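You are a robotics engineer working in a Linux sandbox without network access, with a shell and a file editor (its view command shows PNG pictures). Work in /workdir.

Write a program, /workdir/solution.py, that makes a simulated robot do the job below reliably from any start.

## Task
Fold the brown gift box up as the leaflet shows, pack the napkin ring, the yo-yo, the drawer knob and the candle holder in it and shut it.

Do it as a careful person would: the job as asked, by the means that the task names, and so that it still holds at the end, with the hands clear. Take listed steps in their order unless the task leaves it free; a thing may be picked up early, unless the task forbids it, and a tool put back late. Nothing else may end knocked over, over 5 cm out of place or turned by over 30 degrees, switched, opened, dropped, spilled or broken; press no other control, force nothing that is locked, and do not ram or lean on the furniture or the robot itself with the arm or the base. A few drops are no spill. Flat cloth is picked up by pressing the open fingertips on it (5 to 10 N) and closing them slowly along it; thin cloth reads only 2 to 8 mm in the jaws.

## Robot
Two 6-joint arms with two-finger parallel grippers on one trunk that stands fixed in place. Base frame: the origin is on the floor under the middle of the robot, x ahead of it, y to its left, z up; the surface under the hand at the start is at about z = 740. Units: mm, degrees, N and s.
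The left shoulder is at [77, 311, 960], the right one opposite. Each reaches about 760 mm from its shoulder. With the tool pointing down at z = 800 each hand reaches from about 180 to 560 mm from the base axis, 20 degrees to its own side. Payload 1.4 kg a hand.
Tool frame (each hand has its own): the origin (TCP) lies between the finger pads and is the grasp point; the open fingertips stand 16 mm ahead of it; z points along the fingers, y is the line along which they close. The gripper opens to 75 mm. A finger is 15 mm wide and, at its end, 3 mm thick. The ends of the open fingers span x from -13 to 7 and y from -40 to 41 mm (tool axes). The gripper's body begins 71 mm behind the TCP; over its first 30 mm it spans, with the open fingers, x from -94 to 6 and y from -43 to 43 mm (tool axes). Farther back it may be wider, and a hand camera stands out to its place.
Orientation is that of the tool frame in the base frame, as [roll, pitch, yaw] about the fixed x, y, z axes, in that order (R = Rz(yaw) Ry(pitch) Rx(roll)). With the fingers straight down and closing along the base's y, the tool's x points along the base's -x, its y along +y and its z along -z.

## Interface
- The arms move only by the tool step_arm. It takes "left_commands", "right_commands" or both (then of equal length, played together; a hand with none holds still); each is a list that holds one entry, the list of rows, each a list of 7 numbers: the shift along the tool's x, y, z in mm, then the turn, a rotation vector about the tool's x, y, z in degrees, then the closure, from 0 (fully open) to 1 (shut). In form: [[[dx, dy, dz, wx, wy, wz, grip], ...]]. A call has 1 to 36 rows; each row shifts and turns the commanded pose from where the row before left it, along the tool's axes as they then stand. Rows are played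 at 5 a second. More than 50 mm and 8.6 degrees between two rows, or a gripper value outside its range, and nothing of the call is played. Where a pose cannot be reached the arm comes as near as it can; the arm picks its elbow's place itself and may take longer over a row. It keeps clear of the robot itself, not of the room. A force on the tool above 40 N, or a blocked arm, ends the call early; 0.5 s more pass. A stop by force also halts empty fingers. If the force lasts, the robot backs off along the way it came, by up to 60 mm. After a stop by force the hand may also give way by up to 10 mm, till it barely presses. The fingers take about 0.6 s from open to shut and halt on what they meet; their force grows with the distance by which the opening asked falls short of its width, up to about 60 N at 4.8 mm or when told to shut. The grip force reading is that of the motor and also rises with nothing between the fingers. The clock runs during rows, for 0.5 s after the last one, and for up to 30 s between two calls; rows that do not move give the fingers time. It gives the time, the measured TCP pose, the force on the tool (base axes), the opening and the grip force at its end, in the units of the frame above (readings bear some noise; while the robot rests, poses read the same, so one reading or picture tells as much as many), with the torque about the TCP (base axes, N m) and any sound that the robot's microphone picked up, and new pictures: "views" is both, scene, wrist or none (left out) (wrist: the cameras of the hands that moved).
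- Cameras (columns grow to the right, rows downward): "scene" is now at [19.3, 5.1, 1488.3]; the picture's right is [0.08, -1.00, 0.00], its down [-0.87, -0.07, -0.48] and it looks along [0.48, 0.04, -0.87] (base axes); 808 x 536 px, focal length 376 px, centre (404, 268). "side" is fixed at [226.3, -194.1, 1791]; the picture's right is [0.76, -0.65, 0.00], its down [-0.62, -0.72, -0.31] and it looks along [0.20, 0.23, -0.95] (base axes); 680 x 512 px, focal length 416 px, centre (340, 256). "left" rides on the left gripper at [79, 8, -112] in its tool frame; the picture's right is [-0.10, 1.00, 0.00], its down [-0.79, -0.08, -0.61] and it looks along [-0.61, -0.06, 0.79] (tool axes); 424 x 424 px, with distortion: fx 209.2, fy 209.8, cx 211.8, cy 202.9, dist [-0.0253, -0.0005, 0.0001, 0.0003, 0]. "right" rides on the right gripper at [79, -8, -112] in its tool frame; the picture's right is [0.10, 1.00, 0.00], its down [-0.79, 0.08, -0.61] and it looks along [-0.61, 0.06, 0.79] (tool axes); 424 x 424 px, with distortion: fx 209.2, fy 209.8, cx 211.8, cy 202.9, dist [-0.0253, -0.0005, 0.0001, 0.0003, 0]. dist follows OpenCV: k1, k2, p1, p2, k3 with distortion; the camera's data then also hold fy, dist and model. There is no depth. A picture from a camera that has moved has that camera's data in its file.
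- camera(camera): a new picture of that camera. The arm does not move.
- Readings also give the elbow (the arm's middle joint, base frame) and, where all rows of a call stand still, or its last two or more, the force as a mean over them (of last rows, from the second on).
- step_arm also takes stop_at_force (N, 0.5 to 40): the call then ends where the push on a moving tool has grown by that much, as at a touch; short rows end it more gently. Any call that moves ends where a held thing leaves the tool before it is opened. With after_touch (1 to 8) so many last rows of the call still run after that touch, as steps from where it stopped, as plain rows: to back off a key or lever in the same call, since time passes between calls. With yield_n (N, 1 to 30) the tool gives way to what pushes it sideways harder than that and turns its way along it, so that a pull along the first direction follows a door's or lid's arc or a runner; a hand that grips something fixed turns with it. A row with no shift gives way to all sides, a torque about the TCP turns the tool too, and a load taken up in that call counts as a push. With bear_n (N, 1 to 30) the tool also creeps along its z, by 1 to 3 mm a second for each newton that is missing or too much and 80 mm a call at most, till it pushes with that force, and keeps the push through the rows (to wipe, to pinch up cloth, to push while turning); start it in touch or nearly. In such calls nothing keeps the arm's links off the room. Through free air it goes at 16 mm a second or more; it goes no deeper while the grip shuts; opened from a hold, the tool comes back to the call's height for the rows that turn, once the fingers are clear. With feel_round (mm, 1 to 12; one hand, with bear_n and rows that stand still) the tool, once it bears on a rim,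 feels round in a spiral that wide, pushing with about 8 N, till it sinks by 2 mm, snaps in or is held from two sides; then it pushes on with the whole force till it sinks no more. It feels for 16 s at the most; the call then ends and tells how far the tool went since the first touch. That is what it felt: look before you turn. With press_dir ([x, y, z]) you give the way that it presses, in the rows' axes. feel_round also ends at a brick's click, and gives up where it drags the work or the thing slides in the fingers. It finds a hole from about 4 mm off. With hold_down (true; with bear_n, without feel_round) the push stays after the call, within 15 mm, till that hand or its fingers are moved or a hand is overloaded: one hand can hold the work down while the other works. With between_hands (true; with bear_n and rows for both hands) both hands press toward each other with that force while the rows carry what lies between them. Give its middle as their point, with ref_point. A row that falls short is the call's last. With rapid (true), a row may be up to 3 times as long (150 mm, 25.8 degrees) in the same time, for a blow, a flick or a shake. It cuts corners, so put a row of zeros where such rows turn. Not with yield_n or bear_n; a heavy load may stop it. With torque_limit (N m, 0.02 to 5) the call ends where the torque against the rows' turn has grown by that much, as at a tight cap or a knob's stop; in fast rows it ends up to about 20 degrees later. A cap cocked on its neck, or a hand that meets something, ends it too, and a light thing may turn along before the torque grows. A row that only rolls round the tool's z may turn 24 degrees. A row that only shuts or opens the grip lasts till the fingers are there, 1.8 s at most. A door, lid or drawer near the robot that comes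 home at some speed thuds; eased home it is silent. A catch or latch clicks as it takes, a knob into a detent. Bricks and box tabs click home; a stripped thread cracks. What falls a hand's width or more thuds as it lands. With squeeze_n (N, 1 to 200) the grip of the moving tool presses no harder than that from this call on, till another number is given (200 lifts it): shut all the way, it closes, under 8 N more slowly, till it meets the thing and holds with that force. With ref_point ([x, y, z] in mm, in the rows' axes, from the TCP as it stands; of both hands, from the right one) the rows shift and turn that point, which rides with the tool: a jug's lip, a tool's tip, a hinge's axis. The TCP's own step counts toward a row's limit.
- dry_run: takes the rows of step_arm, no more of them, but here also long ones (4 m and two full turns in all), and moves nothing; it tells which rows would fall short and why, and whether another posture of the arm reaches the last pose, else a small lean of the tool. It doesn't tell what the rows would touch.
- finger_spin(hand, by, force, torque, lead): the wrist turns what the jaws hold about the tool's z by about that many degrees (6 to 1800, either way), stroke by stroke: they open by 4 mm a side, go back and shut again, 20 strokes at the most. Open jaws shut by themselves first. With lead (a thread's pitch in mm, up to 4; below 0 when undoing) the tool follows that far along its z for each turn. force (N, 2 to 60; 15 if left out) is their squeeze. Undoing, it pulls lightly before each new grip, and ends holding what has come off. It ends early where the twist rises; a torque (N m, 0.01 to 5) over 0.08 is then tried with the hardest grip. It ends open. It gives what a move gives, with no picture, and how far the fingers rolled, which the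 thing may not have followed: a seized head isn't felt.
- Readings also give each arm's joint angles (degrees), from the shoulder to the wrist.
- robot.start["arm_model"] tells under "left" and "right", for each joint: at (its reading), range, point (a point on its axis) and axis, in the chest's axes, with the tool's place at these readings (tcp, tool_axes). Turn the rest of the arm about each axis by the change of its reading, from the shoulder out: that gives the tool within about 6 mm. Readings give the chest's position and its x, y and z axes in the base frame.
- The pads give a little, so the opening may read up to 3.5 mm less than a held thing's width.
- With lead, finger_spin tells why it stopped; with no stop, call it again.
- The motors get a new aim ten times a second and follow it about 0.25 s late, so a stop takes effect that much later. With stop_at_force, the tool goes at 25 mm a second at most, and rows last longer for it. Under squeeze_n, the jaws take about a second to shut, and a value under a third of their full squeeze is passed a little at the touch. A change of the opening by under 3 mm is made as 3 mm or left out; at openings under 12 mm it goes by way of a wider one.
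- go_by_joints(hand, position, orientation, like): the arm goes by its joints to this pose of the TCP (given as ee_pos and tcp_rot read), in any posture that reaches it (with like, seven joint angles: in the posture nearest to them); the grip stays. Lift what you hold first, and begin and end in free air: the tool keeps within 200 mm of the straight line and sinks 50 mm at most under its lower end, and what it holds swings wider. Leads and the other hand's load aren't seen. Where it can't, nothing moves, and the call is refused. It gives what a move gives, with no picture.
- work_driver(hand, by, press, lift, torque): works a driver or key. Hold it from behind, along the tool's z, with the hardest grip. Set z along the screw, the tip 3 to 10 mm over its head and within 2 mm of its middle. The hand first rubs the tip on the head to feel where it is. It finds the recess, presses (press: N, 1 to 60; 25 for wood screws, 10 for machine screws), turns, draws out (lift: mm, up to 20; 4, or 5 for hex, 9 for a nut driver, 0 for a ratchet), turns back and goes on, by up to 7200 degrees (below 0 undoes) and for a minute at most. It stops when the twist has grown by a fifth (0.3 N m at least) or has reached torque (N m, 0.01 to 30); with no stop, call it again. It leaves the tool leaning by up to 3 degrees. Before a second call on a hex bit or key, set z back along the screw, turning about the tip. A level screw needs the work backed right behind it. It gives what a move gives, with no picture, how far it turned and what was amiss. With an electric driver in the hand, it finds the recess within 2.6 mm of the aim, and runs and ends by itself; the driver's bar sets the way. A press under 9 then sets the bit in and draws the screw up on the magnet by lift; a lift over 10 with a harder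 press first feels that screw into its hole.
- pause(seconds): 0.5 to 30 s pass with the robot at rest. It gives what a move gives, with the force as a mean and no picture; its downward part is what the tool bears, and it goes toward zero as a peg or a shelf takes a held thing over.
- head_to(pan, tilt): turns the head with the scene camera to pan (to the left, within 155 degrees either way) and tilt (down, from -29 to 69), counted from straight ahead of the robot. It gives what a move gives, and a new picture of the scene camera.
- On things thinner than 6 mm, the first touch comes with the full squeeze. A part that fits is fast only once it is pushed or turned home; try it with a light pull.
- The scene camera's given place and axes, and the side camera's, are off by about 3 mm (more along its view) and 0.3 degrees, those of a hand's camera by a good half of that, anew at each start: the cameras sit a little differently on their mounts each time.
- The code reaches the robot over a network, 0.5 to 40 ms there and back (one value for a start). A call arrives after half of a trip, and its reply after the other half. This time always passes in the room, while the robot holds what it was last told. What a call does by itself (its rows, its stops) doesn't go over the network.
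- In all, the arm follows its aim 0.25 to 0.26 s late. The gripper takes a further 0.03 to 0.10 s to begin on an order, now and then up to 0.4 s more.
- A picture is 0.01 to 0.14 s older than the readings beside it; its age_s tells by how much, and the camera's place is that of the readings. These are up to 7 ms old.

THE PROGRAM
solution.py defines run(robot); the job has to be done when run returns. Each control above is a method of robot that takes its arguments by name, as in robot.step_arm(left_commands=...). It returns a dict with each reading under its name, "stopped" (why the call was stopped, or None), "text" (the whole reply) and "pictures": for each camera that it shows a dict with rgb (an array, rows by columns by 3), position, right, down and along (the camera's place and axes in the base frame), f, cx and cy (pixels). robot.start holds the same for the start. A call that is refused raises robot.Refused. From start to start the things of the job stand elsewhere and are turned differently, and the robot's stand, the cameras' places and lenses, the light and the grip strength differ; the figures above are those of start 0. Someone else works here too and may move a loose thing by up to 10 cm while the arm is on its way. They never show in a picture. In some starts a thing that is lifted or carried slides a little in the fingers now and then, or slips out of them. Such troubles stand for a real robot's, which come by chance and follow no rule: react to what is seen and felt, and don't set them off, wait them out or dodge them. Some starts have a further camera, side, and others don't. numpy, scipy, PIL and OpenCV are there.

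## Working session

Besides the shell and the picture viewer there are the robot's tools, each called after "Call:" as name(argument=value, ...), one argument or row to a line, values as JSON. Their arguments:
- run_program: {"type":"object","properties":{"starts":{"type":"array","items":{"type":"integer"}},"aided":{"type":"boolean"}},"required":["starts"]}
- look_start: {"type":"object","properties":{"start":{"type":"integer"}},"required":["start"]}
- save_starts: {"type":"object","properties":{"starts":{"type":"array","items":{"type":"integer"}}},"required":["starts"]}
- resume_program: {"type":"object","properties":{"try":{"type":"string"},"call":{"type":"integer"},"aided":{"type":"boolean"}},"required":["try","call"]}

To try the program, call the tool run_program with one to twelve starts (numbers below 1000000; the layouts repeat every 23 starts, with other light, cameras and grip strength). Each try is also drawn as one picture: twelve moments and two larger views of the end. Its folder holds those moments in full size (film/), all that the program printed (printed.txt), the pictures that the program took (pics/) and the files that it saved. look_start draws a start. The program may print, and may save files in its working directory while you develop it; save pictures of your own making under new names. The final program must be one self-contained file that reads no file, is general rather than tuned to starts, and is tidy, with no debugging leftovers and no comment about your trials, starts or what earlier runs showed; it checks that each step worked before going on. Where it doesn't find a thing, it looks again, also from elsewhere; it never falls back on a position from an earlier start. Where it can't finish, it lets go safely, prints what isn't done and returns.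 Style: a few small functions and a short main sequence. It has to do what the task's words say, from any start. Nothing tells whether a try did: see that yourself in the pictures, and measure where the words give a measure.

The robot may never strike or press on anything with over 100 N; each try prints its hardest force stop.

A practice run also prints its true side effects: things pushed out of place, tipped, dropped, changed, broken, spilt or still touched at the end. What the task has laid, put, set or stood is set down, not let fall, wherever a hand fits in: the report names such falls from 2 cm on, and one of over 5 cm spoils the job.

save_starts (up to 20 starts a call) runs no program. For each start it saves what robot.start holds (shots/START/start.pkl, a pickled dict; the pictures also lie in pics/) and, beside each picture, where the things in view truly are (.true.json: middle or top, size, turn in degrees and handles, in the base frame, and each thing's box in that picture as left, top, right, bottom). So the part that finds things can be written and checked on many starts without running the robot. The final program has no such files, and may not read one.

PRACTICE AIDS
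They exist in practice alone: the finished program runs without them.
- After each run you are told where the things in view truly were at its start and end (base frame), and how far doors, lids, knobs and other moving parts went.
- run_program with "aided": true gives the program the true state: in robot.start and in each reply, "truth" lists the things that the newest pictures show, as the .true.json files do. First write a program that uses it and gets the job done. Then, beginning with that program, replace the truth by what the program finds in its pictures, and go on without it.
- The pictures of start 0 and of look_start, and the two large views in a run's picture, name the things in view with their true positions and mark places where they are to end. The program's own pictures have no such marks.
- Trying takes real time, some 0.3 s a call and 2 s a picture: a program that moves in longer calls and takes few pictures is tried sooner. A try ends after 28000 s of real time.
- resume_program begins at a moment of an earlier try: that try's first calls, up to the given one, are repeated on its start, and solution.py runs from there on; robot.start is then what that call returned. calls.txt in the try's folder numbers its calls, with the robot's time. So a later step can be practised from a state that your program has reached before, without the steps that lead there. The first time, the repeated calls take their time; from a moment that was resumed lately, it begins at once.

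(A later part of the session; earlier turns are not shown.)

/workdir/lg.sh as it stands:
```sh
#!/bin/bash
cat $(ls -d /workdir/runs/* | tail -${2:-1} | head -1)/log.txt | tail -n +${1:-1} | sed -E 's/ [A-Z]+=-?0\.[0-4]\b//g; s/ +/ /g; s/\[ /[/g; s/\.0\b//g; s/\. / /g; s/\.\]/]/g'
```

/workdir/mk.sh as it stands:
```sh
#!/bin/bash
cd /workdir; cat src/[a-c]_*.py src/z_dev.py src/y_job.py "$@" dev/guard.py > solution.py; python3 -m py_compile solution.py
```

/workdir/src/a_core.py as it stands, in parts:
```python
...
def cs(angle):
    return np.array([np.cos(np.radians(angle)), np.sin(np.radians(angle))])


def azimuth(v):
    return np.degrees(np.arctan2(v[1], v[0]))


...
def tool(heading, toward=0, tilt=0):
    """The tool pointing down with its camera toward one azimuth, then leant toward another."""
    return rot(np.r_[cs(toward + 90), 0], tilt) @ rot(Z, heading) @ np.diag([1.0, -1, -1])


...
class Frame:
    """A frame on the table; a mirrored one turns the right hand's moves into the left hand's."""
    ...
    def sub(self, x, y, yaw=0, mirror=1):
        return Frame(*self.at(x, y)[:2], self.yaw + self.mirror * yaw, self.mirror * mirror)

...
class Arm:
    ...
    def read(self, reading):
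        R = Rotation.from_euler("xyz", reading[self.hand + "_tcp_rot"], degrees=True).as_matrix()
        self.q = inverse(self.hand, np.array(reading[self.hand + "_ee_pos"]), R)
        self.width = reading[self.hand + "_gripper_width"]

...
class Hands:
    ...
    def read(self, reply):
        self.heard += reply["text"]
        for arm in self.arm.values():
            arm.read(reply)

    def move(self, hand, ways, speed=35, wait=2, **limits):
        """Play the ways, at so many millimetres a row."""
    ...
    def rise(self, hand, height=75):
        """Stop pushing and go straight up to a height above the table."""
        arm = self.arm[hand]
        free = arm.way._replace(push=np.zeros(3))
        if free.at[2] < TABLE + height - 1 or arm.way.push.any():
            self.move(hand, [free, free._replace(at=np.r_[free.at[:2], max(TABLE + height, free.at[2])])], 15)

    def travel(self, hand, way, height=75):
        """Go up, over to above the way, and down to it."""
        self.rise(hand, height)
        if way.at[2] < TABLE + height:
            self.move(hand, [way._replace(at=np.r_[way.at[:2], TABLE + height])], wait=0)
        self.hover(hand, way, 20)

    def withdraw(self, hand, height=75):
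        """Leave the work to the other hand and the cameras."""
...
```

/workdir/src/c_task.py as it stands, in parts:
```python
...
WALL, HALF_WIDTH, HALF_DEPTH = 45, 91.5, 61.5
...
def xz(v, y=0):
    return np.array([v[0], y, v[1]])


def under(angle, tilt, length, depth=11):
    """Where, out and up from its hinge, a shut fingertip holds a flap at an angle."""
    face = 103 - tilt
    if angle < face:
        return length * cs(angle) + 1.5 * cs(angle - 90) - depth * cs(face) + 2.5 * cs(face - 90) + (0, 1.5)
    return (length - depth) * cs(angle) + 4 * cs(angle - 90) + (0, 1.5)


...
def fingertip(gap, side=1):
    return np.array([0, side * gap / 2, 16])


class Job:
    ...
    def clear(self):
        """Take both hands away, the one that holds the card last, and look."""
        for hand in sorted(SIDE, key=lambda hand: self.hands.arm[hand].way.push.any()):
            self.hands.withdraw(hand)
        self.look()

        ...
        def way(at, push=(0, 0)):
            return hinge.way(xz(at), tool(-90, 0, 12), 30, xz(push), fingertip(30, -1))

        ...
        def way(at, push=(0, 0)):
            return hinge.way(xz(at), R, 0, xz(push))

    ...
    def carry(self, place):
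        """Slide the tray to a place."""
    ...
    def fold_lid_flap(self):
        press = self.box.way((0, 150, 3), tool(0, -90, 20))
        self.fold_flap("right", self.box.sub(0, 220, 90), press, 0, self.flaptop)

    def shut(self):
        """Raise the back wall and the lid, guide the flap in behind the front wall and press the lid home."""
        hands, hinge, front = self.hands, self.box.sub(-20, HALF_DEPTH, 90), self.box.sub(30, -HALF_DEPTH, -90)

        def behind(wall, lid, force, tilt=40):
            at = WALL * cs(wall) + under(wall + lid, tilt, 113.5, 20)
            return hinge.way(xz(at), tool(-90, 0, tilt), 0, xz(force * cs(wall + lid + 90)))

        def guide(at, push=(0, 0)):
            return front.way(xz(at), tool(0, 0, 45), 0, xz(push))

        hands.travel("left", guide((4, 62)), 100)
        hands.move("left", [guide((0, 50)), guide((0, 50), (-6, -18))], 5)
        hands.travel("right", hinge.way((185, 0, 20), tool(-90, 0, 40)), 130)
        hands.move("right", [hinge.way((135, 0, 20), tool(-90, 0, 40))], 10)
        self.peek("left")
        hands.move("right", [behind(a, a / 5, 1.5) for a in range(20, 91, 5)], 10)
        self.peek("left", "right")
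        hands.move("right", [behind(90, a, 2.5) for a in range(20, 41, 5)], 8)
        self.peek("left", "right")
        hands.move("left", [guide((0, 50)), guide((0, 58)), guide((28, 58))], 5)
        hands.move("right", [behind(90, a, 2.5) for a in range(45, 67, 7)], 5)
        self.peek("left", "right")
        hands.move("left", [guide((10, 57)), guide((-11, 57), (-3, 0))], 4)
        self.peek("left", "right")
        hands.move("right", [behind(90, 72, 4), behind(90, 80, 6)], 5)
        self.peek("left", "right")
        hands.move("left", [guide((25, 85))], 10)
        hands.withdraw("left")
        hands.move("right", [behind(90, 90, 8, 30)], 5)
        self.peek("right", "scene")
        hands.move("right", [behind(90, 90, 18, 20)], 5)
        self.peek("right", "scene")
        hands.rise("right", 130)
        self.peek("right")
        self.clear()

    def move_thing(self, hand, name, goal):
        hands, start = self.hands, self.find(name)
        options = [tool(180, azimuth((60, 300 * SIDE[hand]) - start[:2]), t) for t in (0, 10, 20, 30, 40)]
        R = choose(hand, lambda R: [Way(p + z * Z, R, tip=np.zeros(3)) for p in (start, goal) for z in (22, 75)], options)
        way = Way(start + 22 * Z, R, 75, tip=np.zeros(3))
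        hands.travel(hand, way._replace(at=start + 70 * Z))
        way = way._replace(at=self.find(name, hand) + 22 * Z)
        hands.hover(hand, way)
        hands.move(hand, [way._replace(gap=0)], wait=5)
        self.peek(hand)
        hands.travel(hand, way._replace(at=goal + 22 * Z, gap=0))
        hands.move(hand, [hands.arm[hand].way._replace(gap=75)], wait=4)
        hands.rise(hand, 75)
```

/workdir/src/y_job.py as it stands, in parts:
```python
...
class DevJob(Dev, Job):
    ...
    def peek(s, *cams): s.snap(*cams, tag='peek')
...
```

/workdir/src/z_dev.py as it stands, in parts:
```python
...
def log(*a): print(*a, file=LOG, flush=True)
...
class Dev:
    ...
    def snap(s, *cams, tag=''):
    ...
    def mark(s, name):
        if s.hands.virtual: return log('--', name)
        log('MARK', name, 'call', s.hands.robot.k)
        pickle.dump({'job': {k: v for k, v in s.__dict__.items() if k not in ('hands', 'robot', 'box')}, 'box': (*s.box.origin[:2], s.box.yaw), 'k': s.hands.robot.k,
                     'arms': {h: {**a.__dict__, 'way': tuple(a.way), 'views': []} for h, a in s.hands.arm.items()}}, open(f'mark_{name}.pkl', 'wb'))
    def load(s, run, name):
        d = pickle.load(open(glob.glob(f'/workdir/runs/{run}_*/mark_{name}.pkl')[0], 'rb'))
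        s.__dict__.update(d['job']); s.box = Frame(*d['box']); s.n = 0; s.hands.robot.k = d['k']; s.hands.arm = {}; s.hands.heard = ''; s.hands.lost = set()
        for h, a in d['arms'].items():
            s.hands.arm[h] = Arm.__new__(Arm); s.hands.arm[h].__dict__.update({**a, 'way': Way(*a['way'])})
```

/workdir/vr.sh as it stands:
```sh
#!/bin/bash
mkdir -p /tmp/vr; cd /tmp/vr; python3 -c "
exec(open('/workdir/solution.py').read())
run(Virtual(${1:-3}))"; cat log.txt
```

```bash
cd /workdir; cat src/b_eye.py; cat src/z_dev.py; cat src/y_job.py; cat dev/f1.py dev/f2.py dev/guard.py; cat dev/show.py
```

```text
# ---------------------------------------------------------------- the cameras

HALF_OUTLINE = [(70.5, 256.7), (82, 220), (87, 220), (87, 212.7), (124, 198.7), (124, 153.5), (121, 146.7),
                (113, 131.7), (100, 117.7), (95, 113.7), (95, 111.7), (125, 111.7), (135, 93), (135, 58.2),
                (136.5, 58.2), (136.5, -58.2), (135, -58.2), (135, -96.5), (125.5, -116.3), (95, -116.3),
                (95, -106.5), (88.3, -106.5), (88.3, -113.5), (85.7, -155.3), (67, -155.3), (66, -158.6),
                (35, -158.6), (34, -155.3)]
OUTLINE = np.array(HALF_OUTLINE + [(-x, y) for x, y in HALF_OUTLINE[::-1]])
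MOUNT = {hand: (np.array([79.2, 7.7 * s, -112.1]), rot(Z, 90 + 5.58 * s) @ rot(X, -37.78)) for hand, s in SIDE.items()}


def border(polygon, step=4):
    """Points along the longer edges of a clockwise polygon, and the outward normals there."""
    points, normals = [], []
    for a, b in zip(polygon, np.roll(polygon, -1, 0)):
        length = np.linalg.norm(b - a)
        if length >= 9:
            t = (b - a) / length
            for d in np.linspace(2.5, length - 2.5, max(2, int(length / step))):
                points.append([*(a + d * t), 0])
                normals.append([-t[1], t[0], 0])
    return np.array(points), np.array(normals)


class Picture:
    def __init__(self, data):
        self.data, self.position = data, np.array(data["position"], float)
        self.axes = Rotation.from_matrix(np.c_[data["right"], data["down"], data["along"]]).as_matrix()
        rgb = cv2.GaussianBlur(data["rgb"].astype("f4"), (0, 0), 0.7) + 4
        self.tan = np.log(rgb[..., 1] / rgb[..., 2]) + 0.25 * np.log(rgb[..., 1])
        self.dark = cv2.dilate((rgb.max(2) < 70).astype("u1"), np.ones((5, 5)))

    def mount(self, hand, q):
        """Place the camera on a hand whose true joint angles are q."""
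        p, R = forward(hand, q)
        self.position, self.axes = p + R @ MOUNT[hand][0], R @ MOUNT[hand][1]
        return self

    def project(self, points):
        c, d = self.data, (points - self.position) @ self.axes
        xy = d[..., :2] / np.maximum(d[..., 2:], 1)
        r2 = np.minimum((xy * xy).sum(-1, keepdims=True), 4)
        k1, k2 = c.get("dist", (0, 0))[:2]
        return xy * (1 + r2 * (k1 + r2 * k2)) * (c["f"], c.get("fy", c["f"])) + (c["cx"], c["cy"])

    def outline(self, box, reach):
        """Points of the flat blank's rim, the pixels where the rim is seen near them, and its normals there."""
        points, normals = border(OUTLINE)
        points, normals = points @ box.R.T + box.origin, normals @ box.R.T
        points[:, 2] += 3 * (((self.position - points) * normals).sum(1) < 0)
        uv = self.project(points)
        n = (self.project(points + np.cross(normals, Z)) - uv)[:, ::-1] * (-1, 1)
        n *= (np.sign(((self.project(points + normals) - uv) * n).sum(1)) / np.linalg.norm(n, axis=1))[:, None]
        offsets = np.arange(-reach - 1, reach + 1.01, 0.25)
        grid = (uv[:, None] + offsets[:, None] * n[:, None] - 0.5).astype("f4")
        profile = cv2.remap(self.tan, grid, None, cv2.INTER_LINEAR)
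        fall = profile[:, :-8] - profile[:, 8:]
        fall[cv2.remap(self.dark, grid, None, cv2.INTER_NEAREST, borderValue=1)[:, 4:-4] > 0] = 0
        seen = fall.max(1) > 0.08
        return points[seen], (uv + offsets[4:-4][fall.argmax(1), None] * n)[seen], n[seen]

    def misfit(self, points, pixels, normals):
        return ((self.project(points) - pixels) * normals).sum(1)


def calibrate(arm, picture, box):
    """Refine the arm's joint offsets by one more picture that its hand took of the flat blank."""
    q, tries = arm.bent(), []
    for guess in [(0,) * 6] if arm.views else [(0,) * 6, (0, 1, -2, 3, 0, 0), (0, -1, 2, -2, 0, 0)]:
        offset = arm.offset + guess
        for reach in (30, 20, 12, 8, 5, 3, 3):
            rim = picture.mount(arm.hand, q + offset).outline(box, reach)
            fit = least_squares(lambda o: np.r_[picture.mount(arm.hand, q + o).misfit(*rim), o / 3], offset,
                                loss="cauchy", f_scale=max(0.5, reach / 5), max_nfev=10)
            offset = fit.x
        tries.append(((abs(fit.fun) < 0.7).sum(), offset, rim))
    matched, offset, rim = max(tries, key=lambda each: each[0])
    if matched > 60:
        arm.views.append((picture, q, rim))
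        arm.offset = least_squares(
            lambda o: np.concatenate([p.mount(arm.hand, q + o).misfit(*rim) for p, q, rim in arm.views] + [o / 2]),
            offset, loss="soft_l1", f_scale=2).x
        arm.way = Way(arm.point(), arm.pose()[1], arm.way.gap)
    return matched


# ================= development rig (not part of the final program)
import pickle, glob, os
LOG = open('log.txt', 'w')
np.set_printoptions(precision=0, suppress=True, linewidth=200)
def log(*a): print(*a, file=LOG, flush=True)
BALLS = [((0, 0, 12), 6, 1), ((-10, 0, -20), 16, 1), ((-25, 0, -48), 24, 1)] + [((x, y, -78), 22, 0) for x in (-15, -44, -72) for y in (-22, 22)] + [((-44, 0, z), 32, 0) for z in (-110, -140, -170)] + [((84, 0, -118), 22, 0), ((20, 0, -105), 12, 0), ((50, 0, -105), 12, 0)]
BALLS += [((x, y * k, z), r, 0) for x, y, z, r in ((-88, 50, -64, 12), (12, 46, -60, 10), (-40, 52, -70, 14), (-64, 50, -68, 12), (-14, 50, -66, 12)) for k in (1, -1)]
def balls(hand, q, gap):
    p, R = forward(hand, q); out = [[*(p + R @ (np.array(c) + [0, s * f * gap / 2, 0])), r] for c, r, f in BALLS for s in ((-1, 1) if f else (1,))]
    R = rot(Z, -SIDE[hand] * q[0]); p = np.array([60, 300 * SIDE[hand], 960]) + R @ (20, 0, 0)
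    for bend, link, bs in ((q[1], (0, 0, 264), []), (q[2] - 90, (245, 0, 60), [(-121, 0, 14, 52)]), (q[3], (74, 0, 0), [(7, 0, 67, 34), (-26, 0, 66, 34), (-60, 0, 9, 47)])):
        R = R @ rot(Y, bend); p = p + R @ link; out += [[*(p + R @ b[:3]), b[3]] for b in bs]
    return np.array(out)
LEAF = Frame(565, 25, -85)
def leaflet(A):
    L = LEAF.local(A[:, :3]); return (np.hypot(np.maximum(L[:, 0], 0), np.maximum(np.maximum(L[:, 2] * .578 - L[:, 1] * .816, 0), L[:, 2] - 265)) - A[:, 3]).min()
class Counter:
    def __init__(s, robot): s.robot = robot; s.k = 0; s.start = robot.start; s.Refused = getattr(robot, 'Refused', Exception)
    def __getattr__(s, a):
        f = getattr(s.robot, a)
        def call(**kw):
            r = f(**kw); s.k += 1
            if 'clock' in r: s.last = r
            return r
        return call
class Virtual:
    def __init__(s, n): s.start = pickle.load(open(f'/workdir/shots/{n}/start.pkl', 'rb')); s.n = n
class DevHands(Hands):
    verbose = 1
    def __init__(s, robot):
        s.virtual = isinstance(robot, Virtual)
        if 'left_ee_pos' in robot.start: super().__init__(Counter(robot))
        else: s.robot = Counter(robot)
    def move(s, hand, ways, speed=35, wait=2, **limits):
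        import sys
        arm, oth = s.arm[hand], s.arm[OTHER[hand]]
        f = sys._getframe(1); names = []
        while f and len(names) < 2: names.append(f.f_code.co_name); f = f.f_back
        tag = hand[0] + ' ' + '<'.join(names)
        if s.virtual:
            st = arm.steps(ways, max(speed, 15)); m = min((room(hand, [w]), i) for i, w in enumerate(st)); d = lf = 999
            O = balls(oth.hand, oth.aim, oth.way.gap)
            for w in st:
                arm.rows(w); A = balls(hand, arm.aim, w.gap)
                d = min(d, (np.linalg.norm(A[:, None, :3] - O[None, :, :3], axis=2) - A[:, 3:] - O[:, 3]).min())
                lf = min(lf, leaflet(A))
            arm.q = arm.goal + FLEX * arm.lead + BACKLASH * arm.sense
            s.worst = np.minimum(getattr(s, 'worst', 99), (m[0], d, lf))
            if m[0] < 3 or d < 12 or lf < 10:
                w = st[m[1]]; log('!!', tag, f'room {m[0]:.0f} arms {d:.0f} leaf {lf:.0f}', w.at, inverse(hand, w.at - w.R @ w.tip, w.R))
            return True
        h0 = len(s.heard); w = ways[-1]; B = s.job.box; ok = True
        try: super().move(hand, ways, speed, wait, **limits)
        except Failed as e: ok = False; err = e
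        extra = [l for l in s.heard[h0:].replace('clock', '\nclock').split('\n') if l and not l.startswith(('left_', 'right_', 'chest', 'head', 'clock', 'stops so far')) and 'joints allow' not in l]
        if extra: log('   TEXT', extra)
        if not ok or (s.verbose and names[0] not in ('hover', 'rise', 'travel', 'withdraw', 'crank', 'touch')) or s.verbose > 1:
            log(f"{s.robot.last['clock']:.0f}", tag, B.local(arm.point(w.tip)), 'e', (arm.point(w.tip) - w.at) @ B.R, 'F', np.array(s.robot.last[hand + '_wrist_force']) @ B.R, f'w{arm.width:.1f}', '' if ok else 'STOP')
        if not ok: raise err
    def hover(s, hand, way, speed=35):
        super().hover(hand, way, speed); e = s.arm[hand].error()
        if not s.virtual and np.linalg.norm(e) > 5: log("   hover error", hand[0], e @ s.job.box.R)
    def crank(s, hand, path, start, end, force, most):
        tr = []
        def p(a, f):
            if not tr or tr[-1][1] != round(f, 1): tr.append((int(a), round(float(f), 1)))
            return path(a, f)
        f = super().crank(hand, p, start, end, force, most)
        if not s.virtual: log('   crank', ' '.join(f'{a}:{f}' for a, f in tr))
        return f
    def touch(s, hand, way, force):
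        super().touch(hand, way, force)
        if not s.virtual and s.verbose: log('   height', hand[0], round(s.arm[hand].height, 1))
class Dev:
    """mixin: truth, snapshots, marks"""
    n = 0
    def note(s, r):
        t = r.get('truth') or []
        t = t['things'] if isinstance(t, dict) else t
        seen = {x['name'].replace('brown gift box ', '').replace('brown gift ', ''): x for x in t}
        s.T = {**getattr(s, 'T', {}), **seen}; return seen
    def snap(s, *cams, tag=''):
        if s.hands.virtual: return {}
        seen = {}
        for c in cams:
            r = s.hands.robot.camera(camera=c); pickle.dump(r, open(f'snap{s.n:03d}_{c}.pkl', 'wb')); seen.update(s.note(r))
        ab = lambda n: ''.join(w[0] for w in n.split()).upper() if n != 'lid' else 'LID'
        b = seen.get('box')
        log(f'   #{s.n}', tag, *((b['centre'], b['yaw'], b['tilt']) if b else '?'), ' '.join(f"{ab(n)}={t['now']:.0f}" for n, t in sorted(seen.items()) if 'now' in t and abs(t['now']) > 1.5))
        s.n += 1; return seen
    def reframe(s, *cams):
        b = s.snap(*cams).get('box')
        if b: s.box = Frame(*b['centre'][:2], b['yaw'])
    def mark(s, name):
        if s.hands.virtual: return log('--', name)
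        log('MARK', name, 'call', s.hands.robot.k)
        pickle.dump({'job': {k: v for k, v in s.__dict__.items() if k not in ('hands', 'robot', 'box')}, 'box': (*s.box.origin[:2], s.box.yaw), 'k': s.hands.robot.k,
                     'arms': {h: {**a.__dict__, 'way': tuple(a.way), 'views': []} for h, a in s.hands.arm.items()}}, open(f'mark_{name}.pkl', 'wb'))
    def load(s, run, name):
        d = pickle.load(open(glob.glob(f'/workdir/runs/{run}_*/mark_{name}.pkl')[0], 'rb'))
        s.__dict__.update(d['job']); s.box = Frame(*d['box']); s.n = 0; s.hands.robot.k = d['k']; s.hands.arm = {}; s.hands.heard = ''; s.hands.lost = set()
        for h, a in d['arms'].items():
            s.hands.arm[h] = Arm.__new__(Arm); s.hands.arm[h].__dict__.update({**a, 'way': Way(*a['way'])})

THINGS = ('napkin ring', 'yo-yo', 'drawer knob', 'candle holder')
class DevJob(Dev, Job):
    def __init__(s, robot):
        Job.__init__(s, DevHands(robot)); s.hands.job = s; s.box = FOLDING_POSE; s.T = {}; s.note(robot.start)
    def look(s, *cams): s.reframe(*(cams or ('scene',)))
    def peek(s, *cams): s.snap(*cams, tag='peek')
    def angle(s, name):
        if s.hands.virtual: return getattr(s, 'va', {}).get(name, 82)
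        return s.T[name]['now']
    def calibrate_by(s, hand):
        if s.hands.virtual: return
        m = Job.calibrate_by(s, hand); log('calib', hand, m, np.round(s.hands.arm[hand].offset, 1).tolist())
    def find(s, name, *cams):
        if cams: s.snap(*cams); log(name, s.T[name]['centre'])
        return np.r_[s.T[name]['centre'][:2], 740]
    def find(s, name, *cams):
        if cams: s.snap(*cams)
        p = np.r_[s.T[name]['centre'][:2], 740]
        return p - [8 * (p[0] > 560), 0, 0]
def run(robot):
    j = DevJob(robot); H = j.hands; V = H.virtual
    if V: j.box = Frame(391,-45,-92)
    j.clear(); j.calibrate(); j.snap('left','right'); H.verbose = 0
    if not V:
        for n, g in (('yo-yo',(330,350)),('napkin ring',(450,350)),('candle holder',(330,-390)),('drawer knob',(450,-390))):
            j.move_thing('left' if g[1]>0 else 'right', n, np.r_[g,740])
    j.clear()
    if V: j.box = FOLDING_POSE
    j.drag(FOLDING_POSE.origin); j.mark('placed')
    for h in SIDE: j.crease_side(h)
    j.mark('creased')
    for h in SIDE: j.fold_side(h)
    j.mark('sides'); H.verbose = 1
    for h in SIDE: j.fold_ears(h)
    j.mark('ears')
    j.crease_end('right',-1,Frame(450,0,-90)); j.mark('frontcrease')
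    if V: j.box = Frame(450,0,-90); j.roll_front()
def run(robot):
    j = DevJob(robot); H = j.hands; V = H.virtual
    if V: j.box = Frame(371,35,-180); j.va = {'left side':90,'right side':90}; j.clear()
    else: j.load('057','poseB')
    j.flaptop = 130; j.fold_lid_flap(); j.mark('flap')
    j.shut(); j.snap('left','right')

_run = run
def run(robot):
    try: _run(robot)
    except Failed as e:
        import traceback; log('FAILED', e, [f.name for f in traceback.extract_tb(e.__traceback__)][2:-1])
import sys,glob,pickle,cv2,numpy as np
sys.path.insert(0,'/workdir/dev')
from mont import mont
# show.py run cols width spec...   spec: 3r / 3l / 3s / 3d [:x0,y0,x1,y1]
run=sorted(glob.glob('/workdir/runs/*'))[int(sys.argv[1])] if sys.argv[1].startswith('-') else glob.glob(f'/workdir/runs/{sys.argv[1]}_*')[0]
ims=[]
for s in sys.argv[4:]:
    s,*crop=s.split(':'); c={'r':'right','l':'left','s':'scene','d':'side'}[s[-1]]
    im=pickle.load(open(f'{run}/snap{int(s[:-1]):03d}_{c}.pkl','rb'))['pictures'][c]['rgb'][...,::-1].copy()
    b=list(map(int,crop[0].split(','))) if crop else {'s':(250,100,560,400),'d':(190,110,510,420)}.get(s[-1],(0,0,424,300))
    im=im[b[1]:b[3],b[0]:b[2]]; w=int(sys.argv[3])
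    im=cv2.resize(im,(w,im.shape[0]*w//im.shape[1]),interpolation=cv2.INTER_CUBIC)
    im=((im/255.)**.8*255).astype('u1')
    cv2.putText(im,s,(5,20),0,.7,(0,0,255),2); ims.append(im)
mont(ims,int(sys.argv[2]),'/workdir/v/m.png')
```

View /workdir/start0/pics/000_scene.png

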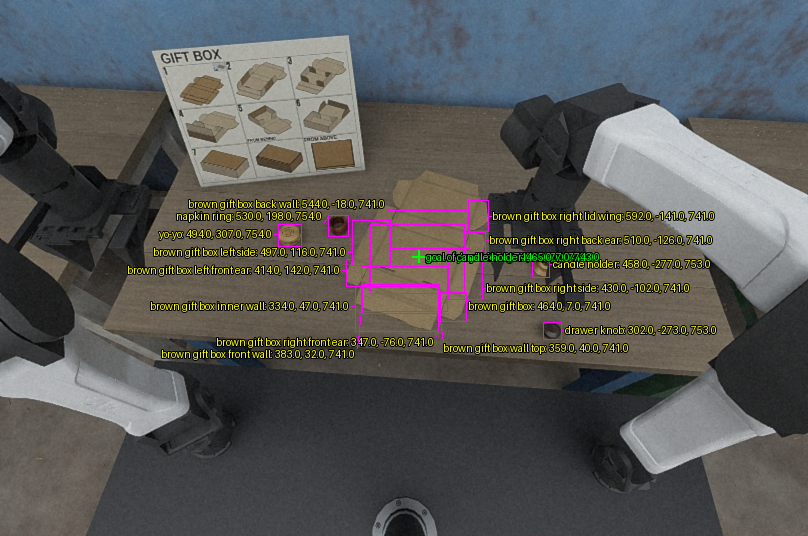

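```bash
cd /workdir; ./lg.sh 1 2 | tail -50; echo; ./lg.sh 1 1 | tail -40; ls runs/058*/ runs/059*/
```

```text
727 l shut<run [31 -61 49] e [1 1 -1] F [1 -10 23] w0 
734 r shut<run [-13 217 13] e [7 21 -7] F [-2 9 0] w0 
 #0 peek [371, 35, 741] -179 0 BW=12 FW=91 IW=98 LLW=96 LF=96 RBE=90 RLW=96 RS=90 WT=81
741 r shut<run [-18 39 134] e [2 3 -2] F [3 4 1] w0 
 #1 peek [371, 34, 741] -179 0 BW=91 FW=91 IW=98 LBE=90 LLW=96 LID=17 LF=96 RLW=96 RS=90 WT=81
745 r shut<run [-16 -6 106] e [4 1 -4] F [4 3 1] w0 
 #2 peek [371, 34, 741] -179 0 BW=91 FW=91 IW=98 LLW=96 LS=91 LID=50 LF=96 RLW=96 RS=90 WT=81
748 l shut<run [30 -49 52] e [0 -2 -4] F [2 -2 1] w0 
751 r shut<run [-17 -24 74] e [3 4 -1] F [2 6 5] w0 
 #3 peek [373, 37, 741] -178 0 BW=85 FW=89 IW=98 LLW=96 LS=91 LID=78 LF=111 RLW=96 RS=90 WT=81
752 r shut<run [-17 -24 73] e [3 6 7] F [3 8 11] w0 
 #4 peek [373, 37, 741] -178 0 BW=85 FW=89 IW=98 LLW=96 LS=91 LID=78 LF=111 RLW=96 RS=90 WT=81
754 l shut<run [28 -86 84] e [-2 1 -1] F [0 1 -2] w0 
760 r shut<run [-15 -29 43] e [5 3 -8] F [4 3 5] w0 
 #5 peek [372, 31, 741] -176 0 BW=90 FW=89 IW=98 LBE=90 LLW=96 LS=91 LID=94 LF=96 RFE=90 WT=81
762 r shut<run [-15 -32 44] e [5 0 -6] F [2 2 17] w0 
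 #6 peek [372, 31, 741] -176 0 BW=91 FW=89 IW=98 LBE=90 LLW=96 LS=91 LID=93 LF=97 RFE=90 WT=81
 #7 [374, 74, 741] -172 0 FW=89 IW=98 LLW=96 LS=91 LID=55 LF=96 RFE=90 RLW=96 RS=90 WT=81
 #8 [374, 74, 741] -172 0 FW=89 IW=98 LLW=96 LS=91 LID=55 LF=96 RBE=88 RFE=90 RLW=96 RS=90 WT=81

674 r fold_flap<fold_lid_flap [5 249 3] e [5 -0 -3] F [-2 0 -2] w0 
 #0 peek [371, 36, 741] 180 0 BW=13 LBE=86 LLW=96 LS=92 RBE=90 RLW=96 RS=90 WT=81
682 l fold_flap<fold_lid_flap [5 148 7] e [5 -2 4] F [-1 0 9] w0 
 height l -2.2
 #1 peek [371, 34, 755] -180 13 BW=13 IW=98 LBE=86 LLW=96 LS=92 LF=28 RBE=90 RLW=96 RS=90
 crank 35:3 45:5 45:5.9 50:6.2 60:6.8 65:7.3 80:6.4 95:4.8 110:3.8 125:3.4
 #2 peek [371, 34, 755] -180 13 BW=12 IW=98 LBE=86 LLW=96 LS=92 LF=134 RBE=90 RLW=96 RS=90
700 r fold_flap<fold_lid_flap [2 255 53] e [2 -2 -2] F [-0 -0 -2] w0 
 #3 [371, 36, 741] -180 0 BW=13 FW=89 IW=98 LLW=96 LF=71 RFE=90 RLW=96 RS=90 WT=81
MARK flap call 392
720 l shut<run [32 -61 48] e [2 1 -2] F [-1 -8 23] w0 
728 r shut<run [-15 217 12] e [5 20 -8] F [-3 9 1] w0 
 #4 peek [371, 35, 741] -179 0 FW=91 IW=98 LLW=96 LF=71 RBE=90 RFE=90 RLW=96 RS=90 WT=81
735 r shut<run [-17 38 134] e [3 1 -3] F [4 3 -0] w0 
 #5 peek [371, 35, 741] -179 0 BW=91 FW=91 IW=98 LBE=90 LLW=96 LID=18 LF=71 RFE=91 RLW=96 RS=90 WT=81
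738 r shut<run [-16 6 117] e [4 1 -4] F [3 4 2] w0 
 #6 peek [372, 34, 741] -179 0 BW=91 FW=91 IW=98 LBE=90 LLW=96 LID=40 LF=71 RLW=96 RS=90 WT=81
742 l shut<run [30 -90 55] e [-0 -0 -3] F [-2 1 -1] w0 
745 r shut<run [-17 -24 86] e [3 -2 -2] F [4 3 3] w0 
 #7 peek [373, 42, 741] -178 0 BW=91 FW=89 IW=98 LBE=90 LLW=96 LS=91 LID=64 LF=71 RLW=96 WT=81
748 l shut<run [42 -54 49] e [12 -4 -8] F [3 -3 -0] w0 
 #8 peek [385, 40, 741] -153 0 BW=90 FW=89 IW=98 LLW=96 LS=91 LID=65 LF=85 RFE=90 RLW=96 RS=90 WT=81
750 r shut<run [-29 -29 66] e [-9 1 -0] F [1 4 6] w0 
 #9 peek [405, 41, 741] -138 0 BW=90 FW=89 IW=98 LLW=96 LS=91 LID=78 LF=38 RFE=90 RLW=96 WT=81
752 l shut<run [30 -85 83] e [0 1 -2] F [1 1 -3] w0 
758 r shut<run [-25 -33 54] e [-5 -1 3] F [2 3 10] w0 
 #10 peek [402, 42, 741] -137 0 BW=91 FW=89 IW=98 LLW=96 LS=91 LID=86 LF=26 RFE=90 RLW=96 WT=81
760 r shut<run [-25 -35 53] e [-5 -3 2] F [-0 3 18] w0 
 #11 peek [402, 42, 741] -137 0 BW=91 FW=90 IW=98 LLW=96 LS=91 LID=87 LF=10 RFE=90 RLW=96 WT=81
 #12 peek [350, 91, 741] -131 0 BW=60 IW=97 LBE=88 LLW=96 LS=91 LID=58 LF=34 RBE=88 RLW=96 WT=82
 #13 [350, 91, 741] -131 0 BW=52 FW=89 IW=97 LBE=88 LLW=96 LS=91 LID=51 LF=34 RLW=96 WT=82
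 #14 [350, 91, 741] -131 0 BW=52 FW=89 IW=97 LBE=88 LLW=96 LS=91 LID=51 LF=34 RLW=96 WT=82
runs/058_start3/:
calls.txt
film
film.png
log.txt
pics
printed.txt
snap000_left.pkl
snap001_left.pkl
snap001_right.pkl
snap002_left.pkl
snap002_right.pkl
snap003_left.pkl
snap003_right.pkl
snap004_left.pkl
snap004_right.pkl
snap005_right.pkl
snap005_scene.pkl
snap006_right.pkl
snap006_scene.pkl
snap007_scene.pkl
snap008_left.pkl
snap008_right.pkl
solution.py

runs/059_start3/:
calls.txt
film
film.png
log.txt
mark_flap.pkl
pics
printed.txt
snap000_right.pkl
snap001_right.pkl
snap002_right.pkl
snap003_scene.pkl
snap004_left.pkl
snap005_left.pkl
snap005_right.pkl
snap006_left.pkl
snap006_right.pkl
snap007_left.pkl
snap007_right.pkl
snap008_left.pkl
snap008_right.pkl
snap009_left.pkl
snap009_right.pkl
snap010_right.pkl
snap010_scene.pkl
snap011_right.pkl
snap011_scene.pkl
snap012_right.pkl
snap013_scene.pkl
snap014_left.pkl
snap014_right.pkl
solution.py
```

```bash
cd /workdir; python3 - <<'E'
import re
s=open('src/c_task.py').read()
a=s.index('    def shut(self):'); b=s.index('    def move_thing')
s=s[:a]+'''    def shut(self):
        """Raise the lid, hook a finger over its flap, lead that in behind the front wall and press the lid home."""
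        hands, hinge = self.hands, self.box.sub(self.xb, HALF_DEPTH, 90)

        def behind(wall, lid, force):
            at = WALL * cs(wall) + under(wall + lid, 40, 113.5, 20)
            return hinge.way(xz(at), tool(-90, 0, 40), 0, xz(force * cs(wall + lid + 90)))

        def over(lid, ahead, deep, press, pull=0):
            """One fingertip is on the lid, the other so far ahead along it and so deep under its face."""
            at, gap = (0, WALL + 1.5) + 57 * cs(lid + 90) + 1.5 * cs(lid), np.hypot(ahead, deep)
            return hinge.way(xz(at), tool(-90, 0, 90 - lid - azimuth((ahead, deep))), gap,
                             xz(-press * cs(lid) - pull * cs(lid + 90)), fingertip(gap, -1))

        def hooked(lid, flap, press, pull):
            return over(lid, *((56.5, 1.5) + 23 * cs(flap) + 1.5 * cs(flap - 90)), press, pull)

        anchor = self.box.way((self.xa, -60, 49), tool(*self.ra))
        hands.travel("left", anchor._replace(at=anchor.at + 12 * Z), 100)
        hands.move("left", [anchor, anchor._replace(push=-22 * Z)], 5)
        hands.travel("right", hinge.way((185, 0, 14), tool(-90, 0, 40)), 130)
        hands.move("right", [hinge.way((165, 0, 12), tool(-90, 0, 40))], 10)
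        self.peek("left")
        hands.move("right", [behind(a, a / 5, 1.5) for a in range(20, 91, 5)], 10)
        hands.move("right", [behind(90, a, 2.5) for a in range(20, 56, 5)], 8)
        self.peek("left", "right")
        hands.move("right", [over(58, 75, 0, 3), over(60, 73, 14, 3)], 8)
        self.peek("left", "right")
        hands.move("right", [hooked(60, a, 4, (a - 55) / 6) for a in range(55, 116, 10)], 4)
        self.peek("left", "right")
        hands.move("right", [hooked(a, 115, 5, 10) for a in range(62, 78, 3)], 4)
        self.peek("left", "right")
        hands.move("right", [over(77, 62, 22, 8)], 4)
        self.peek("left", "right")
        hands.move("right", [over(82, 66, 8, 10), over(90, 66, -8, 18)], 4)
        self.peek("left", "right")
        hands.rise("right", 100)
        self.peek("left", "right")
        hands.withdraw("right")
        self.clear()

'''+s[b:]
open('src/c_task.py','w').write(s)
E
cat > dev/f2.py <<'E'
def run(robot):
    j = DevJob(robot); H = j.hands; V = H.virtual
    import itertools
    res=[]
    global log
    l0=log; log=lambda *a:None
    for xa,xb,hd,tw,ti in itertools.product((-40,0,40),(-20,0,20),(0,90,180,135),(-120,-90,-60),(45,55)):
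        j.box = Frame(371,35,-180); j.va = {'left side':90,'right side':90}; j.clear(); H.worst=99
        j.xa,j.xb,j.ra=xa,xb,(hd,tw,ti); j.shut(); res.append((min(H.worst[0]*3,H.worst[1]),H.worst,xa,xb,hd,tw,ti))
    for r in sorted(res,key=lambda r:-r[0])[:14]: l0(*r[1:])
E
./mk.sh dev/f2.py; time ./vr.sh
```

```text
[-10.   3.  -7.] -40 -20 0 -120 45
[-10.  14. -34.] -40 -20 0 -120 55
[-10.   3.  61.] -40 -20 0 -90 45
[-10.  16.  50.] -40 -20 0 -90 55
[-10.   4.  94.] -40 -20 0 -60 45
[-10.  17.  94.] -40 -20 0 -60 55
[-10. -18.   2.] -40 -20 90 -120 55
[-10. -26.  85.] -40 -20 90 -90 45
[-10. -13.  66.] -40 -20 90 -90 55
[-10.  13.  94.] -40 -20 90 -60 45
[-10.  17.  94.] -40 -20 90 -60 55
[-10.  -5.  32.] 0 -20 0 -120 45
[-10.   9.   5.] 0 -20 0 -120 55
[-10.   1.  94.] 0 -20 0 -90 45
real	1m18.934s
user	1m18.761s
sys	0m0.172s
```

```bash
cd /workdir; cat > dev/f2.py <<'E'
def run(robot):
    j = DevJob(robot); H = j.hands; V = H.virtual
    for b in ((371,35,-180),(400,35,-180),(371,35,-160),(400,0,-160)):
        j.box = Frame(*b); j.va = {'left side':90,'right side':90}; j.clear(); H.worst=99
        j.xa,j.xb,j.ra=0,-20,(90,-60,55); j.shut(); log(b,H.worst)
E
./mk.sh dev/f2.py; time ./vr.sh
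```

```text
!! l travel<shut room 2 arms 384 leaf 168 [371.  95. 840.] [ 11.  21. 153. -38.  52. 116.]
!! l hover<hover room 2 arms 384 leaf 142 [371.  95. 820.] [ 11.  28. 153. -44.  52. 116.]
!! l shut<run room 2 arms 386 leaf 135 [371.  95. 789.] [ 11.  38. 152. -53.  52. 116.]
!! r shut<run room -10 arms 27 leaf 94 [391.  29. 801.] [46. 81. 14. 94. 99. 47.]
!! r shut<run room -8 arms 35 leaf 107 [391.  24. 802.] [46. 81. 14. 94. 98. 47.]
!! r shut<run room -8 arms 38 leaf 104 [391.  29. 798.] [45. 80. 14. 88. 92. 45.]
!! l rise<withdraw room 2 arms 384 leaf 135 [371.  95. 789.] [ 11.  38. 152. -53.  52. 116.]
(371, 35, -180) [-10.  27.  94.]
!! l travel<shut room 3 arms 379 leaf 145 [400.  95. 840.] [  9.  24. 146. -33.  51. 115.]
!! l hover<hover room 3 arms 381 leaf 118 [400.  95. 820.] [  9.  30. 146. -38.  51. 115.]
!! l shut<run room 3 arms 384 leaf 111 [400.  95. 789.] [  9.  39. 145. -46.  51. 115.]
!! r shut<run room -9 arms 40 leaf 83 [420.  29. 801.] [44. 81. 14. 94. 99. 45.]
!! r shut<run room -8 arms 44 leaf 95 [420.  24. 802.] [44. 81. 14. 93. 98. 45.]
!! r shut<run room -8 arms 43 leaf 77 [420.  29. 798.] [43. 80. 14. 88. 92. 43.]
!! r rise<shut room -8 arms 52 leaf 82 [420.  30. 827.] [40. 76. 14. 86. 85. 40.]
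!! l rise<withdraw room 3 arms 380 leaf 111 [400.  95. 789.] [  9.  39. 145. -46.  51. 115.]
(400, 35, -180) [-9. 40. 77.]
!! l travel<shut room -23 arms 355 leaf 210 [350.  91. 840.] [ 25.  20. 169. -63.  78. 141.]
!! l hover<hover room -23 arms 352 leaf 201 [350.  91. 801.] [ 25.  40. 167. -81.  78. 141.]
!! l shut<run room -23 arms 359 leaf 193 [350.  91. 789.] [ 25.  45. 166. -85.  78. 141.]
!! r travel<shut room -7 arms 367 leaf 221 [ 474. -190.  870.] [  2.  67.  33.  95.  52. -23.]
!! r hover<hover room -2 arms 361 leaf 194 [ 474. -190.  851.] [  2.  67.  38.  90.  52. -23.]
!! r shut<run room -8 arms 82 leaf 111 [393.  33. 809.] [47. 79. 14. 89. 93. 27.]
!! r shut<run room -8 arms 81 leaf 122 [394.  32. 802.] [ 49.  81.  14.  91. 100.  30.]
!! r shut<run room -8 arms 84 leaf 99 [392.  36. 798.] [47. 80. 14. 88. 92. 27.]
!! l rise<withdraw room -23 arms 359 leaf 193 [350.  91. 789.] [ 25.  45. 166. -85.  78. 141.]
!! l withdraw<clear room -12 arms 372 leaf 192 [349. 105. 821.] [ 18.  24. 167. -61.  70. 130.]
(371, 35, -160) [-23.  81.  99.]
!! l travel<shut room -26 arms 317 leaf 192 [379.  56. 840.] [ 30.  23. 159. -57.  82. 144.]
!! l hover<hover room -26 arms 315 leaf 182 [379.  56. 820.] [ 30.  30. 159. -64.  82. 144.]
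!! l shut<run room -26 arms 323 leaf 172 [379.  56. 789.] [ 30.  42. 157. -74.  82. 144.]
!! r travel<shut room -19 arms 371 leaf 240 [ 503. -225.  870.] [ -2.  77.  14. 107.  53. -28.]
!! r hover<hover room -17 arms 380 leaf 221 [ 503. -225.  851.] [ -2.  79.  14. 105.  53. -28.]
!! r hover<hover room -8 arms 380 leaf 221 [ 503. -225.  754.] [ -2.  90.  14.  94.  53. -28.]
!! r shut<run room -8 arms 364 leaf 203 [ 500. -215.  753.] [ -1.  90.  14.  93.  53. -27.]
!! r shut<run room -1 arms 210 leaf 148 [ 493. -198.  762.] [  1.  84.  23.  89.  53. -24.]
!! r shut<run room -8 arms 106 leaf 94 [422.  -1. 806.] [43. 79. 14. 90. 96. 23.]
!! r shut<run room -8 arms 91 leaf 102 [423.  -3. 802.] [ 45.  80.  14.  90. 100.  25.]
!! r shut<run room -5 arms 96 leaf 81 [421.   1. 798.] [43. 78. 17. 86. 93. 23.]
!! l rise<withdraw room -26 arms 318 leaf 172 [379.  56. 789.] [ 30.  42. 157. -74.  82. 144.]
!! l withdraw<clear room -16 arms 339 leaf 182 [377.  72. 821.] [ 24.  26. 159. -56.  74. 134.]
(400, 0, -160) [-26.  91.  81.]
real	0m1.694s
user	0m1.776s
sys	0m0.048s
```

```bash
cd /workdir; cat > dev/f2.py <<'E'
def run(robot):
    j = DevJob(robot); H = j.hands; V = H.virtual
    import itertools
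    global log
    l0=log; log=lambda *a:None
    mv=H.move; W={}
    def move(hand,*a,**k):
        H.worst=99; mv(hand,*a,**k); W[hand]=np.minimum(W.get(hand,99),H.worst)
    H.move=move
    for yaw,x,y in itertools.product((-170,-180,-195,-210),(320,360,400),(-80,-40,0)):
        j.box = Frame(x,y,yaw); j.va = {'left side':90,'right side':90}; j.clear(); W.clear()
        j.flaptop=110; j.fold_lid_flap(); a=dict(W); W.clear()
        j.xa,j.xb,j.ra=0,-10,(0,-75,55); j.shut(); l0(x,y,yaw,'flap',a['left'][0].round(),a['right'][0].round(),'shut',W['left'],W['right'])
E
./mk.sh dev/f2.py; time ./vr.sh
```

```text
320 -80 -170 flap -8.0 6.0 shut [-12.  99.  99.] [ 9. 59. 99.]
320 -40 -170 flap 18.0 12.0 shut [-12.  99.  99.] [15. 47. 99.]
320 0 -170 flap 17.0 19.0 shut [-12.  99.  99.] [14. 36. 99.]
360 -80 -170 flap -8.0 -0.0 shut [-2. 99. 99.] [ 4. 60. 99.]
360 -40 -170 flap -8.0 7.0 shut [-1. 99. 99.] [10. 48. 99.]
360 0 -170 flap 24.0 13.0 shut [-0. 99. 99.] [ 7. 34. 99.]
400 -80 -170 flap -8.0 -12.0 shut [11. 99. 99.] [-5. 60. 99.]
400 -40 -170 flap -8.0 -2.0 shut [11. 99. 99.] [ 2. 48. 99.]
400 0 -170 flap -8.0 6.0 shut [12. 99. 99.] [-8. 37. 86.]
320 -80 -180 flap -8.0 17.0 shut [-5. 99. 99.] [19. 45. 99.]
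320 -40 -180 flap 12.0 17.0 shut [-4. 99. 99.] [19. 35. 99.]
320 0 -180 flap 12.0 17.0 shut [-3. 99. 99.] [12. 24. 99.]
360 -80 -180 flap -8.0 14.0 shut [ 8. 99. 99.] [17. 47. 99.]
360 -40 -180 flap -8.0 21.0 shut [ 9. 99. 99.] [14. 37. 99.]
360 0 -180 flap 24.0 24.0 shut [10. 99. 99.] [ 3. 29. 99.]
400 -80 -180 flap -8.0 10.0 shut [21. 99. 75.] [13. 50. 99.]
400 -40 -180 flap -8.0 17.0 shut [21. 99. 73.] [ 4. 39. 94.]
400 0 -180 flap -8.0 24.0 shut [23. 99. 69.] [-9. 31. 76.]
320 -80 -195 flap -8.0 -8.0 shut [12. 99. 99.] [-2. 35. 99.]
320 -40 -195 flap 5.0 -8.0 shut [13. 99. 99.] [-2. 26. 99.]
320 0 -195 flap 5.0 -8.0 shut [15. 99. 95.] [-2. 20. 99.]
360 -80 -195 flap -8.0 1.0 shut [24. 99. 65.] [ 8. 40. 99.]
360 -40 -195 flap -8.0 1.0 shut [24. 99. 62.] [ 8. 31. 99.]
360 0 -195 flap 18.0 1.0 shut [24. 99. 58.] [ 0. 23. 99.]
400 -80 -195 flap -8.0 13.0 shut [24. 99. 28.] [10. 47. 99.]
400 -40 -195 flap -8.0 13.0 shut [24. 99. 25.] [-1. 37. 84.]
400 0 -195 flap -4.0 13.0 shut [24. 99. 21.] [-11.  28.  65.]
320 -80 -210 flap -8.0 -12.0 shut [24. 99. 59.] [-3. 36. 99.]
320 -40 -210 flap 1.0 -12.0 shut [24. 99. 56.] [-3. 29. 99.]
320 0 -210 flap 1.0 -12.0 shut [24. 99. 52.] [-3. 23. 99.]
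360 -80 -210 flap -8.0 -8.0 shut [24. 99. 21.] [-3. 46. 99.]
360 -40 -210 flap 8.0 -8.0 shut [24. 99. 18.] [-3. 38. 99.]
360 0 -210 flap 14.0 -8.0 shut [24. 99. 15.] [-3. 31. 99.]
400 -80 -210 flap -8.0 -8.0 shut [ 24.  99. -12.] [-1. 53. 99.]
400 -40 -210 flap -8.0 -8.0 shut [ 24.  99. -12.] [-2. 44. 92.]
400 0 -210 flap 14.0 -8.0 shut [ 24.  99. -19.] [-14.  24.  57.]
real	0m16.387s
user	0m16.487s
sys	0m0.068s
```

```bash
cd /workdir; sed -i 's/press = self.box.way((0, 150, 3), tool(0, -90, 20))/press = self.box.way((0, 150, 3), tool(0, -90, 30))/' src/c_task.py
cat > dev/f2.py <<'E'
def run(robot):
    j = DevJob(robot); H = j.hands; V = H.virtual
    P = Frame(350,-15,-180)
    if V: j.box = Frame(315,-45,-98); j.va = {'left side':90,'right side':90}; j.clear()
    else: j.load('057','wings')
    j.carry(P); j.mark('poseB')
    if V: j.box = P
    j.flaptop = 110; j.fold_lid_flap(); j.mark('flap')
    j.xa,j.xb,j.ra=0,-10,(0,-85,52)
    j.shut(); j.snap('left','right')
E
./mk.sh dev/f2.py; ./vr.sh
```

```text
-- poseB
-- flap
```

Call:
resume_program(
  try="057_start3",
  call=352,
  aided=true,
)

```text
start 3: the program ran to its end; ended at 761 s after 78 calls; force stops 0; side effects: none; picture: runs/060_start3/film.png
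truly, at the start (base frame, mm): brown gift box middle [391.0, -45.0, 741.0], turned -92.0 degrees; napkin ring middle [543.0, 216.0, 754.0], turned -150.0 degrees; brown gift box inside top [393.0, -45.0, 743.0], turned -92.0 degrees; yo-yo middle [321.0, 174.0, 754.0], turned -76.0 degrees; drawer knob middle [587.0, -268.0, 753.0], turned -73.0 degrees; candle holder middle [376.0, -261.0, 753.0], turned 103.0 degrees; brown gift box left front ear middle [308.0, 71.0, 741.0], turned to -0.0 degrees (shut 90.0, open 0.0); brown gift box right front ear middle [301.0, -157.0, 741.0], turned to -0.0 degrees (shut 90.0, open 0.0); brown gift box inner wall middle [256.0, -42.0, 741.0], turned to -0.0 degrees (shut 90.0, open 0.0); brown gift box left side middle [394.0, 69.0, 741.0], turned to 0.0 degrees (shut 90.0, open 0.0); brown gift box wall top middle [281.0, -42.0, 741.0], turned to -0.0 degrees (shut 90.0, open 0.0); brown gift box right side middle [388.0, -159.0, 741.0], turned to 0.0 degrees (shut 90.0, open 0.0); brown gift box front wall middle [307.0, -43.0, 741.0], turned to -0.0 degrees (shut 90.0, open 0.0); brown gift box right back ear middle [472.0, -161.0, 741.0], turned to 0.0 degrees (shut 90.0, open 0.0); brown gift box left back ear middle [478.0, 66.0, 741.0], turned to 0.0 degrees (shut 90.0, open 0.0); brown gift box back wall middle [476.0, -48.0, 741.0], turned to -0.0 degrees (shut 90.0, open 0.0)
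truly, at the end (base frame, mm): brown gift box middle [347.0, -18.0, 742.0], turned -179.0 degrees; napkin ring middle [450.0, 347.0, 754.0], turned -145.0 degrees; brown gift box inside top [347.0, -20.0, 743.0], turned -179.0 degrees; yo-yo middle [337.0, 344.0, 754.0], turned -77.0 degrees; drawer knob middle [461.0, -379.0, 753.0], turned -77.0 degrees; candle holder middle [322.0, -382.0, 753.0], turned 104.0 degrees; brown gift box lid flap middle [350.0, -149.0, 892.0], turned to 38.4 degrees (shut 90.0, open 0.0); brown gift box lid middle [350.0, -135.0, 822.0], turned to 32.2 degrees (shut 90.0, open 0.0); brown gift box right lid wing middle [264.0, -123.0, 830.0], turned to 95.2 degrees (shut 90.0, open 0.0); brown gift box left lid wing middle [435.0, -119.0, 830.0], turned to 95.4 degrees (shut 90.0, open 0.0); brown gift box back wall middle [349.0, -98.0, 755.0], turned to 37.6 degrees (shut 90.0, open 0.0); brown gift box right back ear middle [282.0, -78.0, 764.0], turned to 89.2 degrees (shut 90.0, open 0.0); brown gift box left back ear middle [414.0, -76.0, 763.0], turned to 87.2 degrees (shut 90.0, open 0.0); brown gift box wall top middle [346.0, 40.0, 786.0], turned to 95.1 degrees (shut 90.0, open 0.0); brown gift box front wall middle [345.0, 43.0, 764.0], turned to 89.4 degrees (shut 90.0, open 0.0); brown gift box inner wall middle [346.0, 36.0, 764.0], turned to 84.0 degrees (shut 90.0, open 0.0)
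truly, parts that move: brown gift box left front ear turns from 90 (shut) to 0 (open) degrees: -0 at the start, -0 to -0 on the way, -0 at the end; brown gift box right front ear turns from 90 (shut) to 0 (open) degrees: -0 at the start, -0 to 90 on the way, 89.6 at the end; brown gift box inner wall turns from 90 (shut) to 0 (open) degrees: -0 at the start, -0 to 98.4 on the way, 84 at the end; brown gift box left side turns from 90 (shut) to 0 (open) degrees: 0 at the start, 0 to 91.7 on the way, 91.3 at the end; brown gift box wall top turns from 90 (shut) to 0 (open) degrees: -0 at the start, -0 to 95.2 on the way, 95.1 at the end; brown gift box right side turns from 90 (shut) to 0 (open) degrees: 0 at the start, 0 to 90.3 on the way, 89.8 at the end; brown gift box front wall turns from 90 (shut) to 0 (open) degrees: -0 at the start, -0 to 90.6 on the way, 89.4 at the end; brown gift box right back ear turns from 90 (shut) to 0 (open) degrees: 0 at the start, 0 to 91 on the way, 89.2 at the end
```

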